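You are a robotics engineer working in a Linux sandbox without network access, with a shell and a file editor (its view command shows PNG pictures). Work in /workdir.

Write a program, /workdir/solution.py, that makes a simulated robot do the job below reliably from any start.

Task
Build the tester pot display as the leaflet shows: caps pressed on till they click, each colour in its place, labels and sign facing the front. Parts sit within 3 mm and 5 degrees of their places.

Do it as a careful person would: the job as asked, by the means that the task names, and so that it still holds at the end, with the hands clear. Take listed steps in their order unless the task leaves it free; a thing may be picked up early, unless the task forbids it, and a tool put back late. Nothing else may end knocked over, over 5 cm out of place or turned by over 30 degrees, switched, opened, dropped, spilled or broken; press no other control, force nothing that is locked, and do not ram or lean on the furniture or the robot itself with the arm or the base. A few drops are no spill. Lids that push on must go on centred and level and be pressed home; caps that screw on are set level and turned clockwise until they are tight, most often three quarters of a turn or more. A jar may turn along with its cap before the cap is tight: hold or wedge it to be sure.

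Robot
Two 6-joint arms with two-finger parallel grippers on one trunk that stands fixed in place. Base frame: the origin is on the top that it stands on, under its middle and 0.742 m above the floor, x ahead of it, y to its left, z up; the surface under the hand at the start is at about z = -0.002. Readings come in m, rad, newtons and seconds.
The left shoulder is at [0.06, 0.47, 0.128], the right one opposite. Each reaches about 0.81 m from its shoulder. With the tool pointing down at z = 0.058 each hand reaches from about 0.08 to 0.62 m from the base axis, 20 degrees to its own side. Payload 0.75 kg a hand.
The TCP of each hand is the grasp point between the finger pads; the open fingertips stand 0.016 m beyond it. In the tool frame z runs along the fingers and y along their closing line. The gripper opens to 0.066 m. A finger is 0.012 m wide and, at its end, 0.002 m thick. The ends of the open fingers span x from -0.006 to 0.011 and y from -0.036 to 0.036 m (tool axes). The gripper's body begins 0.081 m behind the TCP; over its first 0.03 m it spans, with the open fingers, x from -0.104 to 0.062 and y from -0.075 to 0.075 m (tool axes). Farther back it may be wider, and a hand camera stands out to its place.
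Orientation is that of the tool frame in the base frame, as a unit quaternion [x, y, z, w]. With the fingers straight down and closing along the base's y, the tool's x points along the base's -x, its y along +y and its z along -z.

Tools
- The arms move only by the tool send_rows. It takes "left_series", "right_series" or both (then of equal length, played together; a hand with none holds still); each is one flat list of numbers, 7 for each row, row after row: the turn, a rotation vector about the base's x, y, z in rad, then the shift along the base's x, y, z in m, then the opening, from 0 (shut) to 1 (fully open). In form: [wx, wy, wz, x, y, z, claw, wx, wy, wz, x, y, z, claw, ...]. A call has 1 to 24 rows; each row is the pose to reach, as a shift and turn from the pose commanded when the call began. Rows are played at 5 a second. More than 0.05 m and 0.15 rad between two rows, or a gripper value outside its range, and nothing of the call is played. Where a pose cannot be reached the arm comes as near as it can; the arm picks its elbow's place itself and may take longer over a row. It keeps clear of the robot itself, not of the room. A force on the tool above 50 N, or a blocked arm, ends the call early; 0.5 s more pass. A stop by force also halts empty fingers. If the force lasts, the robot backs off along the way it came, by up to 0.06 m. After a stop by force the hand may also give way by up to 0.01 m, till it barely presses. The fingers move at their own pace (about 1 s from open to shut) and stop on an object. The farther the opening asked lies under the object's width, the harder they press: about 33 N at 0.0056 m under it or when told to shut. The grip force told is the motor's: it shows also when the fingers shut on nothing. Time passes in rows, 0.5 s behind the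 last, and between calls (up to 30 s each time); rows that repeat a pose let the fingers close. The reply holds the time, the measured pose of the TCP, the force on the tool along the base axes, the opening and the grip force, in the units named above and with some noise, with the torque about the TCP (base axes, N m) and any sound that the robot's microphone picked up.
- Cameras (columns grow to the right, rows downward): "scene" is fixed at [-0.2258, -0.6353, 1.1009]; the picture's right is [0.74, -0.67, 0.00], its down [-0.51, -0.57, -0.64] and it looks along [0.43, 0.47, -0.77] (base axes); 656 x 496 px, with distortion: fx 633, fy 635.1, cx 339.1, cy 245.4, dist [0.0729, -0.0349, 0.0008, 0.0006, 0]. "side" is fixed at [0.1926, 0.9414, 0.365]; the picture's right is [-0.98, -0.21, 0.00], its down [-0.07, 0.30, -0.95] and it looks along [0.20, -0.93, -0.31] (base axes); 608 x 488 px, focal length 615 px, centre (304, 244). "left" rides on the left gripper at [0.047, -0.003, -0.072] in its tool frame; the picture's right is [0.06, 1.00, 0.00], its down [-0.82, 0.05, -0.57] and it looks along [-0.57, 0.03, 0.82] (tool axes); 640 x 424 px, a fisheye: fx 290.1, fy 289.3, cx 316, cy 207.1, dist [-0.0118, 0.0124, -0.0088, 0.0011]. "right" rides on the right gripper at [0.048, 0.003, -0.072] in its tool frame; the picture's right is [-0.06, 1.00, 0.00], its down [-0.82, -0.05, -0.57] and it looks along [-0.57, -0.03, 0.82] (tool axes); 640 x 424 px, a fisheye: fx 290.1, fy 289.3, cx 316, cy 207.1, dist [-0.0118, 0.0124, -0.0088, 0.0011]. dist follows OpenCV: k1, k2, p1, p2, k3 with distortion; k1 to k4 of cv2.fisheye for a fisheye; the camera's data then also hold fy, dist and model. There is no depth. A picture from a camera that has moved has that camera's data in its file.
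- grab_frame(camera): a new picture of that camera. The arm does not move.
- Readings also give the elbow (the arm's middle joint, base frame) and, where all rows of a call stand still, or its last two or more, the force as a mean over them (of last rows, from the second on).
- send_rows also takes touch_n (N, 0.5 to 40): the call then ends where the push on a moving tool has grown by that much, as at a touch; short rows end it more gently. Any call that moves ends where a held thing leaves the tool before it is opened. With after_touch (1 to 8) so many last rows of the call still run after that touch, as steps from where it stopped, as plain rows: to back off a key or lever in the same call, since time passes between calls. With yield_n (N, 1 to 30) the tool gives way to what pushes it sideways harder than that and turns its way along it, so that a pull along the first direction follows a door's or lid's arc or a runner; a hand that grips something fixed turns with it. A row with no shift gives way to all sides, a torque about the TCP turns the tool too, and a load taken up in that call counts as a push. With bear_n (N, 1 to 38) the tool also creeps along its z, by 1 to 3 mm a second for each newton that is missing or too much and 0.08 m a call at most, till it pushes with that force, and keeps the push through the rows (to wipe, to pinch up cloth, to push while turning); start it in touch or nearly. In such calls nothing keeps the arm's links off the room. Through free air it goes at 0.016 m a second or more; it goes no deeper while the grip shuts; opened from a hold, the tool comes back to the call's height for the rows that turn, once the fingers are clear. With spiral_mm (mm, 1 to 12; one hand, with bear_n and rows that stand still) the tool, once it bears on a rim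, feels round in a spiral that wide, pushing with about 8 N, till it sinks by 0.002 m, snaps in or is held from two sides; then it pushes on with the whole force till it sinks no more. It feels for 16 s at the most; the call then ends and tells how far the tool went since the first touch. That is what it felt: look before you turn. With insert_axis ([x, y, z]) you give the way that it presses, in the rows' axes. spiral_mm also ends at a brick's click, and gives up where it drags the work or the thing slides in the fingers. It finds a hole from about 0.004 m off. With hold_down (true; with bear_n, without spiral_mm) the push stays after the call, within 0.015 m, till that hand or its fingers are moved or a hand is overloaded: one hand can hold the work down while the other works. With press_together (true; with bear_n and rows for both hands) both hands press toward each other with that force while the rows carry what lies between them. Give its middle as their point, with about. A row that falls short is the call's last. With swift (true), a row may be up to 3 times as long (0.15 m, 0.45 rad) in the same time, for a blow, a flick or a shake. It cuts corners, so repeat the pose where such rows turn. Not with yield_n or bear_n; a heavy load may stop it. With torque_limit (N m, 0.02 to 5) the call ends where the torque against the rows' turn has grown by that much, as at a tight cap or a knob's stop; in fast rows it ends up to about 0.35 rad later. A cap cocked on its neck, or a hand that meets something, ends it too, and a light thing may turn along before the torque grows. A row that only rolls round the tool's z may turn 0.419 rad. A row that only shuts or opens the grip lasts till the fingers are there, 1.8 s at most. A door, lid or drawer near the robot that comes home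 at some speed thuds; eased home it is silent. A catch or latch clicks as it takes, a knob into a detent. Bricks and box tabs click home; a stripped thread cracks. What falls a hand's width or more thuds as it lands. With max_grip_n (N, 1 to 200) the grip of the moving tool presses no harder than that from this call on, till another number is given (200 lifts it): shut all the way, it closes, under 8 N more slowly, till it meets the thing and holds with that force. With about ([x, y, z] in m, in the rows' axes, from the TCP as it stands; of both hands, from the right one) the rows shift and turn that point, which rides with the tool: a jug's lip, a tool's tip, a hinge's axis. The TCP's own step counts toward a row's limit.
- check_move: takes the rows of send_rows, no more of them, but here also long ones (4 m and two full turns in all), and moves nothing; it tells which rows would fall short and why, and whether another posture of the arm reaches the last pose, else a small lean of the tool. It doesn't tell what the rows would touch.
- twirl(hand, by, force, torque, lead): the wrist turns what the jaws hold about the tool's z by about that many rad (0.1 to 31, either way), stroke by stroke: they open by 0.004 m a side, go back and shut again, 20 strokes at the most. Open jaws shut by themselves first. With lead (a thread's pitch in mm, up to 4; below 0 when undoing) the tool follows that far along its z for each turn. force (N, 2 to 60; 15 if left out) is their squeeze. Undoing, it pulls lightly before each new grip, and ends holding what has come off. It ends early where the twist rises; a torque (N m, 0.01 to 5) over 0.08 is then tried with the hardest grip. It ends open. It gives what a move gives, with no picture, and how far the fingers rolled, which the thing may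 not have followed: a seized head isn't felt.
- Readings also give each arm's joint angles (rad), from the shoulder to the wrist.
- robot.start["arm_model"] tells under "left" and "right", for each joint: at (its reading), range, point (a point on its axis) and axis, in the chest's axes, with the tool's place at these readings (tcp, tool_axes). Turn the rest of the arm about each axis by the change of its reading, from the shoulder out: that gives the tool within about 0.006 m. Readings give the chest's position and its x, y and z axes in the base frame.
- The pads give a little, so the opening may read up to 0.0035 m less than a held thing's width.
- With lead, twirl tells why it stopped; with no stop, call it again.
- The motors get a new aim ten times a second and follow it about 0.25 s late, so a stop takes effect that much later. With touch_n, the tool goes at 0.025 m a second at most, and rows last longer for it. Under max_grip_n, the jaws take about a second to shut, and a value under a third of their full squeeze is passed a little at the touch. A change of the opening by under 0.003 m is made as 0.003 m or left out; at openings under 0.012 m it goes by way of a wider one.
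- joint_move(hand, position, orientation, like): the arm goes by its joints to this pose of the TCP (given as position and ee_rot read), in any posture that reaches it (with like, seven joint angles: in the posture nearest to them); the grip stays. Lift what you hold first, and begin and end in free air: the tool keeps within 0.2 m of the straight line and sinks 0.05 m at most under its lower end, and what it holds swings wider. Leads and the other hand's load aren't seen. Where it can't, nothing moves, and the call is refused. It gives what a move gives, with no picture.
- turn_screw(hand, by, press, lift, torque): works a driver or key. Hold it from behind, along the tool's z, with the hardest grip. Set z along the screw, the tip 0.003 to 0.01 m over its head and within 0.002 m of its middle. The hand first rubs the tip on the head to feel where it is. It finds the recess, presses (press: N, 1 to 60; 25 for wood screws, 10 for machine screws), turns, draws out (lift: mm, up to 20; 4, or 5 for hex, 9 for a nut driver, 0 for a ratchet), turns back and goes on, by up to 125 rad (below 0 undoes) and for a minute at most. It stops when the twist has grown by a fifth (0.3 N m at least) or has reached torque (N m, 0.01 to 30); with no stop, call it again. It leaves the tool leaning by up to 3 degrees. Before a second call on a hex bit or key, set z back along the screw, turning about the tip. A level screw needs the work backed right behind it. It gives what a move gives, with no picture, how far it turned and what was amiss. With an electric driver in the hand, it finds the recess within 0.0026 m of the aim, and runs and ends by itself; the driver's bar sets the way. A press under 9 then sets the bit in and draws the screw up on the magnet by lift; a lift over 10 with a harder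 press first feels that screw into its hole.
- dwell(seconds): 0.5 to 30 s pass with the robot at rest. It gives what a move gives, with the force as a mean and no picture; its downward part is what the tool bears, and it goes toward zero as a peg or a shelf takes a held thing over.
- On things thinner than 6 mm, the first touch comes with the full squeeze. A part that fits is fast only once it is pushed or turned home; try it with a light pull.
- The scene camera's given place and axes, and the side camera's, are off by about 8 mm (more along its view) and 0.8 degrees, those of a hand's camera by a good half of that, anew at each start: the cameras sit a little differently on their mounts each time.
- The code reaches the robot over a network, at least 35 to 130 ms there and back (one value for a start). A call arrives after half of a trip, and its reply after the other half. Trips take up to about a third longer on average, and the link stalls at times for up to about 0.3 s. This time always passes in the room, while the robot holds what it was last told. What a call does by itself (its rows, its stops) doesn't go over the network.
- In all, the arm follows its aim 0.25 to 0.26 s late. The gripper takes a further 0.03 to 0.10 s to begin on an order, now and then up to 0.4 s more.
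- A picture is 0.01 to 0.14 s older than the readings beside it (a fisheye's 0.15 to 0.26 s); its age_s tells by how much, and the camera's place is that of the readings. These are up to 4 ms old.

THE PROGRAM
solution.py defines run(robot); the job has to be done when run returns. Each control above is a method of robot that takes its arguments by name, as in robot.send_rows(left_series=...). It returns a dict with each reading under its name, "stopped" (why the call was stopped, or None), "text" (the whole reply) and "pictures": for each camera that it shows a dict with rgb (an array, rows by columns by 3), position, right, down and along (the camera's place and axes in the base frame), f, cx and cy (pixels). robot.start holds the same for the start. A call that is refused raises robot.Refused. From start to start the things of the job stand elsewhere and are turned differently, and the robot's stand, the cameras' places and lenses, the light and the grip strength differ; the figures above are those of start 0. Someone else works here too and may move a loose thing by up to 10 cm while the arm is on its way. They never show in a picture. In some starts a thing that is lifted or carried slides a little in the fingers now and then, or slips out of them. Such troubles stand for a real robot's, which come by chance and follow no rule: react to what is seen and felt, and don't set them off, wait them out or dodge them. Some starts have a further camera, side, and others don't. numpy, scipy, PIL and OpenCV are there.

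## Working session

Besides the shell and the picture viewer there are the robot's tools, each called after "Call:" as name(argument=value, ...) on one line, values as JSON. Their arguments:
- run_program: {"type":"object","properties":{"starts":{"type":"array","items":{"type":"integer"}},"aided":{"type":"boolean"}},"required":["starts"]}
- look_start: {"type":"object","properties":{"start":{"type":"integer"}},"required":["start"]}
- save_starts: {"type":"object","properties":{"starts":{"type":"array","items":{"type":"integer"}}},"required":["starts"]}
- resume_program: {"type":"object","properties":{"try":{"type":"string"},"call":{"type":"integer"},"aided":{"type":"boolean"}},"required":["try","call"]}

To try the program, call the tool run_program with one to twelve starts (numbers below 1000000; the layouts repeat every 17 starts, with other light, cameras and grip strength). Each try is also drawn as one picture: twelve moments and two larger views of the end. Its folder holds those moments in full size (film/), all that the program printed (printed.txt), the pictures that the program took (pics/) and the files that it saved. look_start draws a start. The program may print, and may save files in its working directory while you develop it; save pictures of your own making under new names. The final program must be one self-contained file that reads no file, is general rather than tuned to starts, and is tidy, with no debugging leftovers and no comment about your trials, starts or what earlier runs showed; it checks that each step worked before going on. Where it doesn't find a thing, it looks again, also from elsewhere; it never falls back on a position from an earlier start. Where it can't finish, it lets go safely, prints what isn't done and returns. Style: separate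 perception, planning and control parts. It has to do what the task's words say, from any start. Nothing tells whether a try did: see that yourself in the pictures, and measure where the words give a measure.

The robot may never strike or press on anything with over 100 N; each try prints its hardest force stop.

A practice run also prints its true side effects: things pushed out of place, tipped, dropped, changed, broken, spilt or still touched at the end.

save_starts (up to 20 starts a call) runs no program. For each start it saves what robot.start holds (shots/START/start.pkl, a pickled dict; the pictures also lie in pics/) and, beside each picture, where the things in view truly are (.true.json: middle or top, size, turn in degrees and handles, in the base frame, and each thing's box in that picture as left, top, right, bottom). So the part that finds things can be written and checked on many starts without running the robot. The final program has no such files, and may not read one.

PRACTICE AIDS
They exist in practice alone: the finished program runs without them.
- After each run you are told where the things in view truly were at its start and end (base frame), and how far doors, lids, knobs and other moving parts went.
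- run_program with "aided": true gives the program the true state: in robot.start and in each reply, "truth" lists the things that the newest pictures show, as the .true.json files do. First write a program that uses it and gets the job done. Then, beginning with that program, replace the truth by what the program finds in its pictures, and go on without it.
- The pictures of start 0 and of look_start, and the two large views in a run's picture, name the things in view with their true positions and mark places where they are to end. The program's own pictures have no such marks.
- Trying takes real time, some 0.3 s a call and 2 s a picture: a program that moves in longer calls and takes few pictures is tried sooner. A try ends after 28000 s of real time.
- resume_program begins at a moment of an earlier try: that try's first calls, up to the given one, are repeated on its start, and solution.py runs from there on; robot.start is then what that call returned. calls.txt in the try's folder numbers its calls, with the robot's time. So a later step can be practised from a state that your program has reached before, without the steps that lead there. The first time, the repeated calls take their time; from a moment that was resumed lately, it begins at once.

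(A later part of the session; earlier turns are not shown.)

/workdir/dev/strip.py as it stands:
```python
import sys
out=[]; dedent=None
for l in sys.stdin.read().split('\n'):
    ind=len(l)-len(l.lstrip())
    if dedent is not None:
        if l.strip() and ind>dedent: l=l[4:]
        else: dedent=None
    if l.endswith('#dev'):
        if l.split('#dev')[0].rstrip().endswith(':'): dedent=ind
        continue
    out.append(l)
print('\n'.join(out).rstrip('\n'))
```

```bash
cd /workdir && ls && wc -l src/*.py && cat build.sh
```

```text
__pycache__
backup
build.sh
data
dev
pics
runs
shots
solution.py
src
start0
view
   152 src/10_geometry.py
   178 src/20_solids.py
   181 src/25_kit.py
    82 src/27_kinds.py
   270 src/30_view.py
   150 src/40_search.py
   182 src/42_calibration.py
   379 src/45_scene.py
    74 src/48_leaflet.py
    76 src/50_grips.py
   295 src/55_planner.py
   204 src/60_arm.py
   214 src/70_worker.py
   305 src/80_job.py
  2742 total
#!/bin/bash
# build.sh clean | build.sh dev [run_dir call]
cd /workdir
if [ "$1" = clean ]; then cat src/*.py | python dev/strip.py > solution.py
else
  R=None; [ -n "$2" ] && R="('$2',$3)"
  (echo "import os; os.environ['OMP_NUM_THREADS']=os.environ['OPENBLAS_NUM_THREADS']='1'"; cat src/*.py; echo; echo "RESUME=$R"; echo "cv2.setNumThreads(1)"; cat dev/hooks.py; [ -f dev/extra.py ] && cat dev/extra.py) > solution.py
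fi
python -m py_compile solution.py && wc -l solution.py
```

```bash
cd /workdir && cat /tmp/t.py; ls dev; cat dev/ed.py; cat dev/rep.py; cat dev/hooks.py
```

```text
from rep import *
j,a,v=getlook('036_start22',589); t=[t for t in j.scene.things if t.name=='cap' and t.seat is None][0]; P=j.planner; g=GRIPS[CAP]
print(t.pose,j.scene.table)
tl=np.array([np.arctan2(h[0,2],-h[2,2])/DEG for h in g.holds[:,0]]); print('tilt',tl.round())
start=shift(z=2*MM)@t.pose; step=[s for s in j.steps if s not in j.placed][0]; goal=j.scene.base.pose@step.seat
for side in('left','right'):
    print(side,'start',fmt(P.hold_costs(side,t,start@g.holds,g.open_gap).min(1)))
    print(side,'end  ',fmt(P.seat_costs(side,t,goal@g.holds).min(1)))
    for lying in(False,True):
        pl=P.free_places(t,lying,4 if lying else 10); print(side,'lying',lying,fmt(P.hold_costs(side,t,pl[:,None,None]@g.holds,g.narrow_gap).min((0,2))))
__pycache__
body.py
cal1.py
cal2.py
cal3.py
cam.py
col1.py
col2.py
cov.py
crop.py
det1.py
det2.py
det3.py
dim1.py
dim2.py
dim3.py
dim4.py
dim5.py
dim6.py
dim7.py
ed.py
fake.py
fing.py
fing2.py
fing3.py
fing4.py
fit0.py
fit1.py
fit2.py
fit3.py
ft.sh
hooks.py
jm1.py
jm2.py
jm3.py
kin.py
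kp.py
lab.py
lab2.py
lay.py
lb.py
lb2.py
lb3.py
lb4.py
lb5.py
list.py
load.py
mont.py
plan1.py
pt.py
rep.py
s12.py
servo_exp.py
sg.py
sg2.py
st1.py
st2.py
stats.py
stiff.py
strip.py
sv.py
t1.py
t10.py
t11.py
t12.py
t13.py
t2.py
t3.py
t4.py
t5.py
t6.py
t7.py
t8.py
t9.py
tile.py
v1.py
v2.py
why.py
"""tiny edit helper: R(file prefix, old, new)"""
import glob
def F(p): return glob.glob(f'/workdir/src/{p}*')[0]
def R(p,old,new):
    s=open(F(p)).read(); assert s.count(old)==1,(p,s.count(old),old[:60]); open(F(p),'w').write(s.replace(old,new))
def B(p,start,end,new):
    """replace from start up to (not including) end; end None = rest"""
    s=open(F(p)).read(); assert s.count(start)==1,(p,s.count(start),start); i=s.index(start); k=len(s) if end is None else s.index(end,i+1)
    open(F(p),'w').write(s[:i]+new+s[k:])
"""load look snapshots of a run"""
from pt import *
import json,glob,os
RESUME=None
exec(open('/workdir/dev/hooks.py').read()); TRACE=lambda *a,**k:None
import pt as _pt; _pt._fmt=fmt=_fmt; _pt.UNITS=UNITS
np.set_printoptions(linewidth=200,suppress=True,precision=2,floatmode='maxprec')
_L={}
def allpics(run): return sorted([f for f in glob.glob(f'/workdir/runs/{run}/pics/*.json') if 'true' not in f and ('left' in f or 'right' in f)],key=lambda f:int(os.path.basename(f).split('_')[0]))
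def readpic(f):
    P=json.load(open(f)); P['rgb']=cv2.imread(f[:-4]+'png')[...,::-1].copy(); return f.split('_')[-1][:-5],P
def pic(run,n):
    L=looks(run); return readpic(allpics(run)[L.index(n)-len(L)])
def lenses(run):
    if run not in _L: _L[run]={s:Lens(readpic(([f for f in allpics(run) if s in f] or [f'/workdir/start0/pics/000_{s}.json'])[0])[1]) for s in('left','right')}
    return _L[run]
def snap(run,n,tag='look'): return _load(f'/workdir/runs/{run}/snap/{tag}{n:04d}.pkl',None,lenses(run))
def getlook(run,n,job=None):
    j=snap(run,n); side,P=pic(run,n); a=j.arms[side]; o=j.other(a)
    return j,a,a.eye.view(P,a.gap,arm_solids(o.linkage,o.joints))
def looks(run): return sorted(int(f[-8:-4]) for f in glob.glob(f'/workdir/runs/{run}/snap/look*.pkl'))
def overlay(j,v,things=None,s=2):
    im=None
    for t in things if things is not None else j.scene.things:
        a=[a for a in j.arms.values() if a.held is t]; pose=(v.tool if a[0].side==v.side else a[0].tool)@invert(a[0].hold) if a else t.pose
        im=draw(v,t.shape,pose,j.scene.solids(t),im,s,(255,0,255) if a else (255,0,0))
    return im if im is not None else cv2.resize((255*(v.rgb/255.)**.7).astype(np.uint8),None,fx=s,fy=s)
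def steps(run): return sorted(int(f[-8:-4]) for f in glob.glob(f'/workdir/runs/{run}/snap/step*.pkl'))
def survey_views(run):
    L=looks(run); j=snap(run,L[0]) if L else snap(run,steps(run)[0],'step'); F=allpics(run); N=36 if int(run[:3])<34 else 44; F=F[:len(F)-len(L)][-N:]; V=[]
    for i,f in enumerate(F):
        side,P=readpic(f); a=j.arms[side]; o=j.other(a)
        V.append(a.eye.view(P,.02 if N-i in(8,7,2,1) else .066,arm_solids(o.linkage,o.home)))
    for a in j.arms.values():
        a.eye.balance([v for v in V if v.side==a.side]); [a.eye.place(v) for v in V if v.side==a.side]
    return j,V
def truth(run): return pickle.load(open(f'/workdir/runs/{run}/truth.pkl','rb'))
if __name__=='__main__':
    run=sys.argv[1]; bare=sys.argv[2]=='b'; ns=list(map(int,sys.argv[3:])); ims=[]; s=2 if len(ns)<=1 else 1
    for n in ns:
        j,a,v=getlook(run,n); ims.append(overlay(j,v,[] if bare else None,s)[::-1,::-1].copy())
    show(ims,min(2,len(ims)))
"""exec'd at the end of the dev build: tracing, snapshots, resume"""
import pickle as _pk, time as _time, io as _io, os as _os
np.set_printoptions(linewidth=220,suppress=True,precision=1,floatmode='fixed')
DBG=[]; UNITS=freedom(1,1,1,1,1,1); _S=dict(n=0,truth=None,clock=0,job=None,looks=[],log=None,T=None)
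def _fmt(a):
    if isinstance(a,np.ndarray): return '['+' '.join('%.1f'%x for x in a.ravel())+']'
    if isinstance(a,tuple): return '('+' '.join('%.2f'%x if isinstance(x,(float,np.floating)) else str(x) for x in a)+')'
    return str(a)
def TRACE(*a,thing=None):
    if _S['log'] is None: _S['log']=open('trace.txt','w',buffering=1)
    _S['log'].write('%d %.0fs '%(_S['n'],_S['clock'])+' '.join(map(_fmt,a))+'\n')
_KINDS={k.name:k for k in [BASE,POT,CAP,ARCH,SIGN,RACK,CUP,LEAFLET,*POSTS.values(),*SHELVES.values()]}
class _P(_pk.Pickler):
    def persistent_id(s,o):
        if isinstance(o,Kind): return ('kind',o.name)
        if isinstance(o,type) and globals().get(o.__name__) is o: return ('class',o.__name__)
        if isinstance(o,_Proxy): return ('robot',0)
        if type(o).__name__=='method': return ('big',0)
        if isinstance(o,Lens): return ('lens',[s for s,a in _S['job'].arms.items() if a.eye.lens is o][0])
        if isinstance(o,np.ndarray) and o.size>100000: return ('big',0)
def _load(f,robot=None,lenses=None):
    class U(_pk.Unpickler):
        def persistent_load(s,p): return _KINDS[p[1]] if p[0]=='kind' else globals()[p[1]] if p[0]=='class' else robot if p[0]=='robot' else lenses[p[1]] if p[0]=='lens' else None
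    job=U(open(f,'rb')).load()
    for a in job.arms.values():
        a.eye.__dict__.setdefault('table',np.array([.75,.62,.47])); a.eye.masks={}; a.eye.disc=np.uint8(a.eye.lens.rays[...,2]>np.cos(Lens.FIELD))*255
    return job
def SNAPSHOT(job,tag='step'):
    _os.makedirs('snap',exist_ok=True)
    with open('snap/%s%04d.pkl'%(tag,_S['n']),'wb') as f: _P(f).dump(job)
    if tag=='step': TRACE('snapshot cpu %.0f'%_time.process_time())
def RESTORE(job):
    if RESUME:
        f='/workdir/runs/%s/snap/step%04d.pkl'%RESUME
        job=_load(f if _os.path.exists(f) else f.replace('/step','/look'),job.arms['left'].robot,{s:a.eye.lens for s,a in job.arms.items()}); _S['n']=RESUME[1]
        fresh=leaflet_steps(); job.placed={fresh[job.steps.index(k)]:v for k,v in job.placed.items()}; job.steps=fresh; job.tries=Counter()
    _S['job']=job; return job
class _Proxy:
    def __init__(s,r):
        s._r=r; s.start=dict(r.start); s.Refused=r.Refused
        if RESUME:
            import json
            f='/workdir/runs/%s/lenses.pkl'%RESUME[0]
            P=_pk.load(open(f,'rb')) if _os.path.exists(f) else _pk.load(open('/workdir/shots/%s/start.pkl'%RESUME[0].split('start')[1],'rb'))['pictures']
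            s.start['pictures']={h:dict(P[h],rgb=np.zeros((424,640,3),np.uint8)) for h in('left','right')}
        _pk.dump({h:{k:v for k,v in s.start['pictures'][h].items() if k!='rgb'} for h in('left','right')},open('lenses.pkl','wb'))
    def __getattr__(s,k):
        def f(**a):
            _S['n']+=1; r=getattr(s._r,k)(**a); _S['clock']=r.get('clock',_S['clock'])
            extra=[l for l in r['text'].split('\n') if l.strip() and not l.startswith(('left_','right_','chest','clock','left joints allow','right joints allow','stops so far'))]
            if extra and (k!='grab_frame' or _S.get('verbose')): TRACE('    >',k,' | '.join(extra)[:300])
            if _S.get('verbose'): print(_S['n'],k,sorted(set(r)-_S.setdefault('keys',set()))); _S['keys']|=set(r)
            if k=='grab_frame':
                if r.get('truth'): _S['looks'].append((_S['n'],r['truth']))
                if _S['job'].scene.base is not None: SNAPSHOT(_S['job'],'look')
            else:
                _S['last']=r
            return r
        return f
_run=run
def run(robot):
    try: _run(_Proxy(robot))
    finally:
        _pk.dump((robot.start.get('truth'),_S['looks']),open('truth.pkl','wb')); print('cpu %.0f'%_time.process_time())
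```

```bash
cd /workdir && cat src/25_kit.py src/27_kinds.py
```

```text
# ======================================================================================
# The kit and the hand (each thing's frame lies in the middle of its underside; -y is its front)
# ======================================================================================

BASE_SIZE = (270 * MM, 186 * MM, 26 * MM)
RECESS_RADIUS, SOCKET_RADIUS = 22.1 * MM, 10.35 * MM
SOCKET_DEPTH, RECESS_DEPTH, SLOT_DEPTH = 16 * MM, 6 * MM, 12 * MM
PITCH, FRONT_ROW = 64 * MM, -61 * MM
SHORT_SOCKET, LONG_SOCKET = (105 * MM, 3 * MM), (73 * MM, 67 * MM)
POT_RADIUS, POT_HEIGHT = 20.3 * MM, 52 * MM
LABEL_ANGLE, LABEL_HEIGHTS = 65 * DEG, (9 * MM, 36 * MM)
POST_RADIUS, PEG_RADIUS = 10 * MM, 5 * MM
POST_SIZES = {"short post": (56 * MM, 77 * MM), "long post": (106 * MM, 132 * MM)}
CAP_RADIUS, CAP_HEIGHT = 9.45 * MM, 19 * MM
SHELF_WIDTH, SHELF_THICKNESS = 54 * MM, 10 * MM
ARCH_WIDTH, ARCH_HEIGHT = 18.8 * MM, 80 * MM
SIGN_SIZE, SWATCHES = (152 * MM, 4 * MM, 70 * MM), np.arange(-4, 5) * 15.2 * MM
RACK_HEIGHT, RACK_HOLES = 21 * MM, np.array([-90, -30, 30, 90]) * MM


def row_of(count):
    return (np.arange(count) - (count - 1) / 2) * PITCH


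def base_shape():
    shape = Shape(tone=-1, spacing=5 * MM)
    length, width, height = BASE_SIZE
    shape.add_box(length, width, 0, height, foot=False)
    for x in row_of(4):
        shape.circle(RECESS_RADIUS, height, x, FRONT_ROW, sunk=True)
    for (x, y), sign in itertools.product((SHORT_SOCKET, LONG_SOCKET), (-1, 1)):
        shape.circle(SOCKET_RADIUS, height, sign * x, y, sunk=True)
    return shape


def pot_shape(with_label=False):
    shape = Shape(spacing=3 * MM)
    shape.add_drum(POT_RADIUS, 0, 38 * MM, rims=())
    shape.add_drum(21 * MM, 38 * MM, POT_HEIGHT - MM, rims=())
    shape.circle(20.6 * MM, POT_HEIGHT)
    shape.circle(POT_RADIUS - 0.2 * MM, 1.8 * MM, face=-1)
    if with_label:
        for side in (-1, 1):
            out = np.array([side * np.sin(LABEL_ANGLE), -np.cos(LABEL_ANGLE), 0])
            shape.line(*(POT_RADIUS * out + z * UP for z in LABEL_HEIGHTS), out, out)
    return shape


def post_shape(shoulder, height):
    shape = Shape(spacing=3 * MM)
    shape.add_drum(POST_RADIUS, 0, shoulder, rims=(1,))
    shape.circle(POST_RADIUS - 0.2 * MM, 1.5 * MM, face=-1)
    shape.add_drum(PEG_RADIUS, shoulder, height - 1.5 * MM, rims=())
    shape.circle(3.6 * MM, height)
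    shape.solids += drum(3.6 * MM, shoulder, height)
    return shape


def post_details(shoulder, height):
    """Any wooden bar has sides like a post's; only a post has the peg and the rims as well."""
    peg, rims = post_shape(shoulder, height), post_shape(shoulder, height)
    peg.edges, peg.flanks, rims.flanks = peg.edges[:0], peg.flanks[peg.flanks[:, 2] > shoulder], rims.flanks[:0]
    return peg, rims


def cap_shape():
    shape = Shape(tone=-1, spacing=2 * MM)
    shape.add_drum(CAP_RADIUS, 0, 16 * MM)
    shape.circle(6 * MM, CAP_HEIGHT)
    shape.solids += drum(6 * MM, 0, CAP_HEIGHT)
    return shape


def shelf_shape(recesses, hole):
    shape = Shape(tone=1, spacing=5 * MM)
    shape.add_box(2 * hole + 32 * MM, SHELF_WIDTH, 0, SHELF_THICKNESS)
    for x in row_of(recesses):
        shape.circle(RECESS_RADIUS, SHELF_THICKNESS, x, sunk=True)
    for x in (-hole, hole):
        shape.circle(5.5 * MM, SHELF_THICKNESS, x, sunk=True)
        shape.circle(5.5 * MM, 0, x, face=-1, sunk=True)
    return shape


def arch_shape():
    shape = Shape(tone=-1, spacing=4 * MM)
    shape.add_box(169 * MM, ARCH_WIDTH, 63.3 * MM, ARCH_HEIGHT)
    for side in (-1, 1):
        shape.add_drum(9.1 * MM, 0, 63.3 * MM, side * LONG_SOCKET[0], rims=(-1,))
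        ends = [(x, side * 2.6 * MM, ARCH_HEIGHT) for x in (-77 * MM, 77 * MM)]
        shape.line(*ends, UP, UP, darker=(0, -side, 0))
    return shape


def sign_shape():
    shape, front = Shape(spacing=5 * MM, grazing=0), (0, -1, 0)
    length, thickness, height = SIGN_SIZE
    shape.add_box(length, thickness, 0, height)
    for x, side in itertools.product(SWATCHES, (-1, 1)):
        low, high = ((x + side * 6.8 * MM, -thickness / 2, z) for z in (17.5 * MM, 34.5 * MM))
        shape.line(low, high, front, front)
    for z in (17.5 * MM, 34.5 * MM):
        shape.line((SWATCHES[0], -thickness / 2, z), (SWATCHES[-1], -thickness / 2, z), front, front)
    return shape


def rack_shape():
    shape = Shape(spacing=5 * MM)
    shape.add_box(236 * MM, 50 * MM, 0, RACK_HEIGHT)
    for x in RACK_HOLES:
        shape.circle(11.6 * MM, RACK_HEIGHT, x, sunk=True)
    return shape


def cup_shape():
    shape = Shape(spacing=4 * MM)
    shape.add_drum(25 * MM, 0, 75 * MM)
    shape.circle(21.6 * MM, 75 * MM, sunk=True)
    return shape


def leaflet_shape():
    shape = Shape(tone=1, spacing=10 * MM)
    shape.add_box(420 * MM, 4 * MM, 0, 301 * MM)
    shape.solids += box([-0.21, 0, 0], [0.21, 0.06, 0.28]) + box([-0.21, 0, 0], [0.21, 0.12, 0.17])
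    return shape


DOWNWARD = np.diag([-1.0, 1, -1, 1])
PADS = np.array([3, 0, 8]) * MM
FULL_GAP = 66 * MM
OTHER_SIDE = {"left": "right", "right": "left"}


def hand_pose(x, y, z, yaw, tilt=0.0):
    """The tool's pose with the fingers down, its camera looking toward `yaw` and raised by `tilt`."""
    return shift(x, y, z) @ turn(2, yaw) @ turn(1, -tilt) @ DOWNWARD


def finger_shape(gap):
    """The two straight edges of each finger that the hand's own camera sees against the room."""
    shape = Shape(spacing=1.5 * MM)
    toward_camera = (1, 0, 0)
    for sign in (-1, 1):
        outer = (np.array([[8.86, 2.66, 14], [17.34, 21.22, -28]]) * MM + [0, gap / 2, 0]) * [1, sign, 1]
        inner = (np.array([[-2.17, 0.22, 14], [-20.25, 5.31, -36]]) * MM + [0, gap / 2, 0]) * [1, sign, 1]
        shape.line(*outer, toward_camera, toward_camera, darker=(0, -sign, 0))
        shape.line(*inner, toward_camera, toward_camera, darker=(0, sign, 0))
    return shape


def finger_hulls(gap):
    """Corners of convex pieces that together cover the fingers, in the tool frame."""
    blade = [(8.5, 0, 16.5), (8.5, 2, 16.5), (-1.3, 0, 16.5), (-1.3, 2, 16.5), (20, 5.5, -38), (19.5, 25.5, -38),
             (-34, 8, -70), (-34, 33, -70), (10, 8, -62), (10, 33, -62)]
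    angles = np.linspace(0, 2 * np.pi, 14, endpoint=False)
    knuckle = [(14.5 + 13.5 * np.cos(a), y, -52.5 + 14.5 * np.sin(a)) for a in angles for y in (6.5, 32)]
    carriage = list(itertools.product((-34, 16), (12, 42), (-85, -58)))
    rail = list(itertools.product((-25, 20), (-40, 45), (-95, -78)))
    return [(np.array(piece) * MM + [0, gap / 2, 0]) * [1, sign, 1]
            for piece in (blade, knuckle, carriage, rail) for sign in (-1, 1)]


def arm_solids(linkage, joints, with_hand=True):
    upper, fore, tool = linkage.frames(joints)
    elbow, wrist = fore[:3, 3], carry(tool, [0, 0, -linkage.HAND])
    solids = rod(linkage.shoulder, carry(upper, [0, 0, 0.32]), 35 * MM) + rod(elbow, wrist, 42 * MM)
    if with_hand:
        solids += (box([-0.03, -0.07, -0.085], [0.03, 0.07, 0.018]) + box([-0.04, -0.08, -0.23], [0.065, 0.08, -0.06])
                   + box([-0.11, -0.03, -0.16], [0, 0.03, -0.08])).at(tool)
    return solids


def robot_solids(table):
    """The trunk and the feet of the arms."""
    solids = drum(58 * MM, table, 0.06) + drum(40 * MM, table, 1.0)
    for y in (-0.47, 0.47):
        solids += drum(108 * MM, table, 20 * MM, 0.06, y) + drum(68 * MM, table, 0.16, 0.06, y)
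    return solids


@dataclass(eq=False)
class Kind:
    """A kind of thing. Its colours, as shares of white, show at its probe points from any side.

    `period` is the turn about z after which it looks the same (0 if it is round), and `rests` are
    its poses when it rests on a level top, the upright one first. A fit that scores over `sure`
    shows such a thing, and for that each of its `details` has to show too.
    """
    name: str
    shape: Shape
    colours: list
    probes: np.ndarray
    period: float
    rests: list = field(default_factory=lambda: [np.eye(4)])
    stands_out: bool = True
    sure: float = 0.55
    details: tuple = ()

    def __post_init__(self):
        self.probes = np.array(self.probes, float).reshape(-1, 3)
        self.skin = self.shape.skin(8 * MM)
        self.height = self.shape.edges[:, 0, 2].max()
        self.body_height = POST_SIZES.get(self.name, [self.height])[0]
        self.middle = self.height / 2 * UP
        self.reach = np.linalg.norm(self.skin - self.middle, axis=1).max()

    def sprawls(self, levels):
        """Its poses once it has fallen: flat on tops at some levels, or with one end propped up."""
        poses = [shift(z=level) @ rest for rest in self.rests for level in levels]
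        for rest in self.rests:
            spans = np.ptp(carry(rest, self.skin), axis=0)
            if spans[:2].max() > 2 * spans[2]:
                rises = np.array([-44, -22, 22, 44] if self.period == 0 else [22, 44]) * MM
                for tilted in turn(1 - spans.argmax(), np.arcsin(rises / spans.max())) @ rest:
                    poses.append(shift(z=-carry(tilted, self.skin)[:, 2].min()) @ tilted)
        return poses


def lattice(xs, ys, zs):
    return np.array(list(itertools.product(xs, ys, zs))) * MM


def on_side(half_width):
    return [shift(z=half_width) @ turn(0, sign * np.pi / 2) for sign in (1, -1)]


def upside_down(height):
    return shift(z=height) @ turn(0, np.pi)


WHITE, BLACK, CREAM = (1.0, 1.0, 1.0), (0.2, 0.2, 0.2), (0.7, 0.6, 0.42)
WOOD, LIT_WOOD = (0.68, 0.53, 0.35), (0.88, 0.72, 0.53)
PAINTS = {"red": (0.89, 0.28, 0.28), "orange": (1.04, 0.6, 0.23), "yellow": (1.01, 0.95, 0.3),
          "green": (0.44, 0.79, 0.35), "teal": (0.3, 0.75, 0.78), "blue": (0.27, 0.39, 0.81),
          "purple": (0.55, 0.37, 0.73), "pink": (1.08, 0.72, 0.92), "grey": (0.5, 0.52, 0.54)}

BASE = Kind("base", base_shape(), [(0.31, 0.45, 0.41)], lattice((-125, -60, 0, 60, 125), (-85, -25, 30, 85), [26]),
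            2 * np.pi)
POT = Kind("pot", pot_shape(), list(PAINTS.values()), lattice([0], [0], [47]), 0,
           [np.eye(4), on_side(21 * MM)[0], upside_down(POT_HEIGHT)], sure=0.42)
LABELLED_POT = pot_shape(with_label=True)
POSTS = {name: Kind(name, post_shape(*size), [WOOD, LIT_WOOD], lattice([0], [0], np.linspace(15, size[0] / MM - 4, 3)),
                    0, [np.eye(4), on_side(POST_RADIUS)[0]], stands_out=False, sure=0.39, details=post_details(*size))
         for name, size in POST_SIZES.items()}
CAP = Kind("cap", cap_shape(), [BLACK], lattice([0], [0], [9]), 0,
           [np.eye(4), on_side(CAP_RADIUS)[0], upside_down(CAP_HEIGHT)], sure=0.48)
SHELVES = {name: Kind(name, shelf_shape(count, hole), [WHITE],
                      lattice(np.linspace(-hole, hole, 5) / MM * 1.1, (-20, 20), [10]), np.pi,
                      [np.eye(4), upside_down(SHELF_THICKNESS)])
           for name, count, hole in (("long shelf", 3, SHORT_SOCKET[0]), ("short shelf", 2, LONG_SOCKET[0]))}
ARCH = Kind("arch", arch_shape(), [BLACK], np.r_[lattice((-70, -25, 25, 70), [0], [72]), lattice((-73, 73), [0], [30])],
            np.pi, [np.eye(4), on_side(ARCH_WIDTH / 2)[0], upside_down(ARCH_HEIGHT)])
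SIGN = Kind("sign", sign_shape(), [(0.17, 0.27, 0.22)], lattice((-60, -20, 20, 60), [0], (39, 64)),
            2 * np.pi, [np.eye(4), *on_side(SIGN_SIZE[1] / 2)], sure=0.37)
RACK = Kind("rack", rack_shape(), [(0.85, 0.72, 0.55)], lattice((-110, -60, 0, 60, 110), (-17, 17), [21]), np.pi,
            sure=0.45)
CUP = Kind("cup", cup_shape(), [(0.65, 0.17, 0.12), (0.8, 0.72, 0.1), (0.15, 0.2, 0.55)], lattice([0], [0], [30]), 0,
           sure=0.35)
LEAFLET = Kind("leaflet", leaflet_shape(), [WHITE], lattice((-195, -100, 0, 100, 195), [0], (15, 150)), 2 * np.pi,
               [shift(z=4 * MM) @ turn(0, -30 * DEG)])
```

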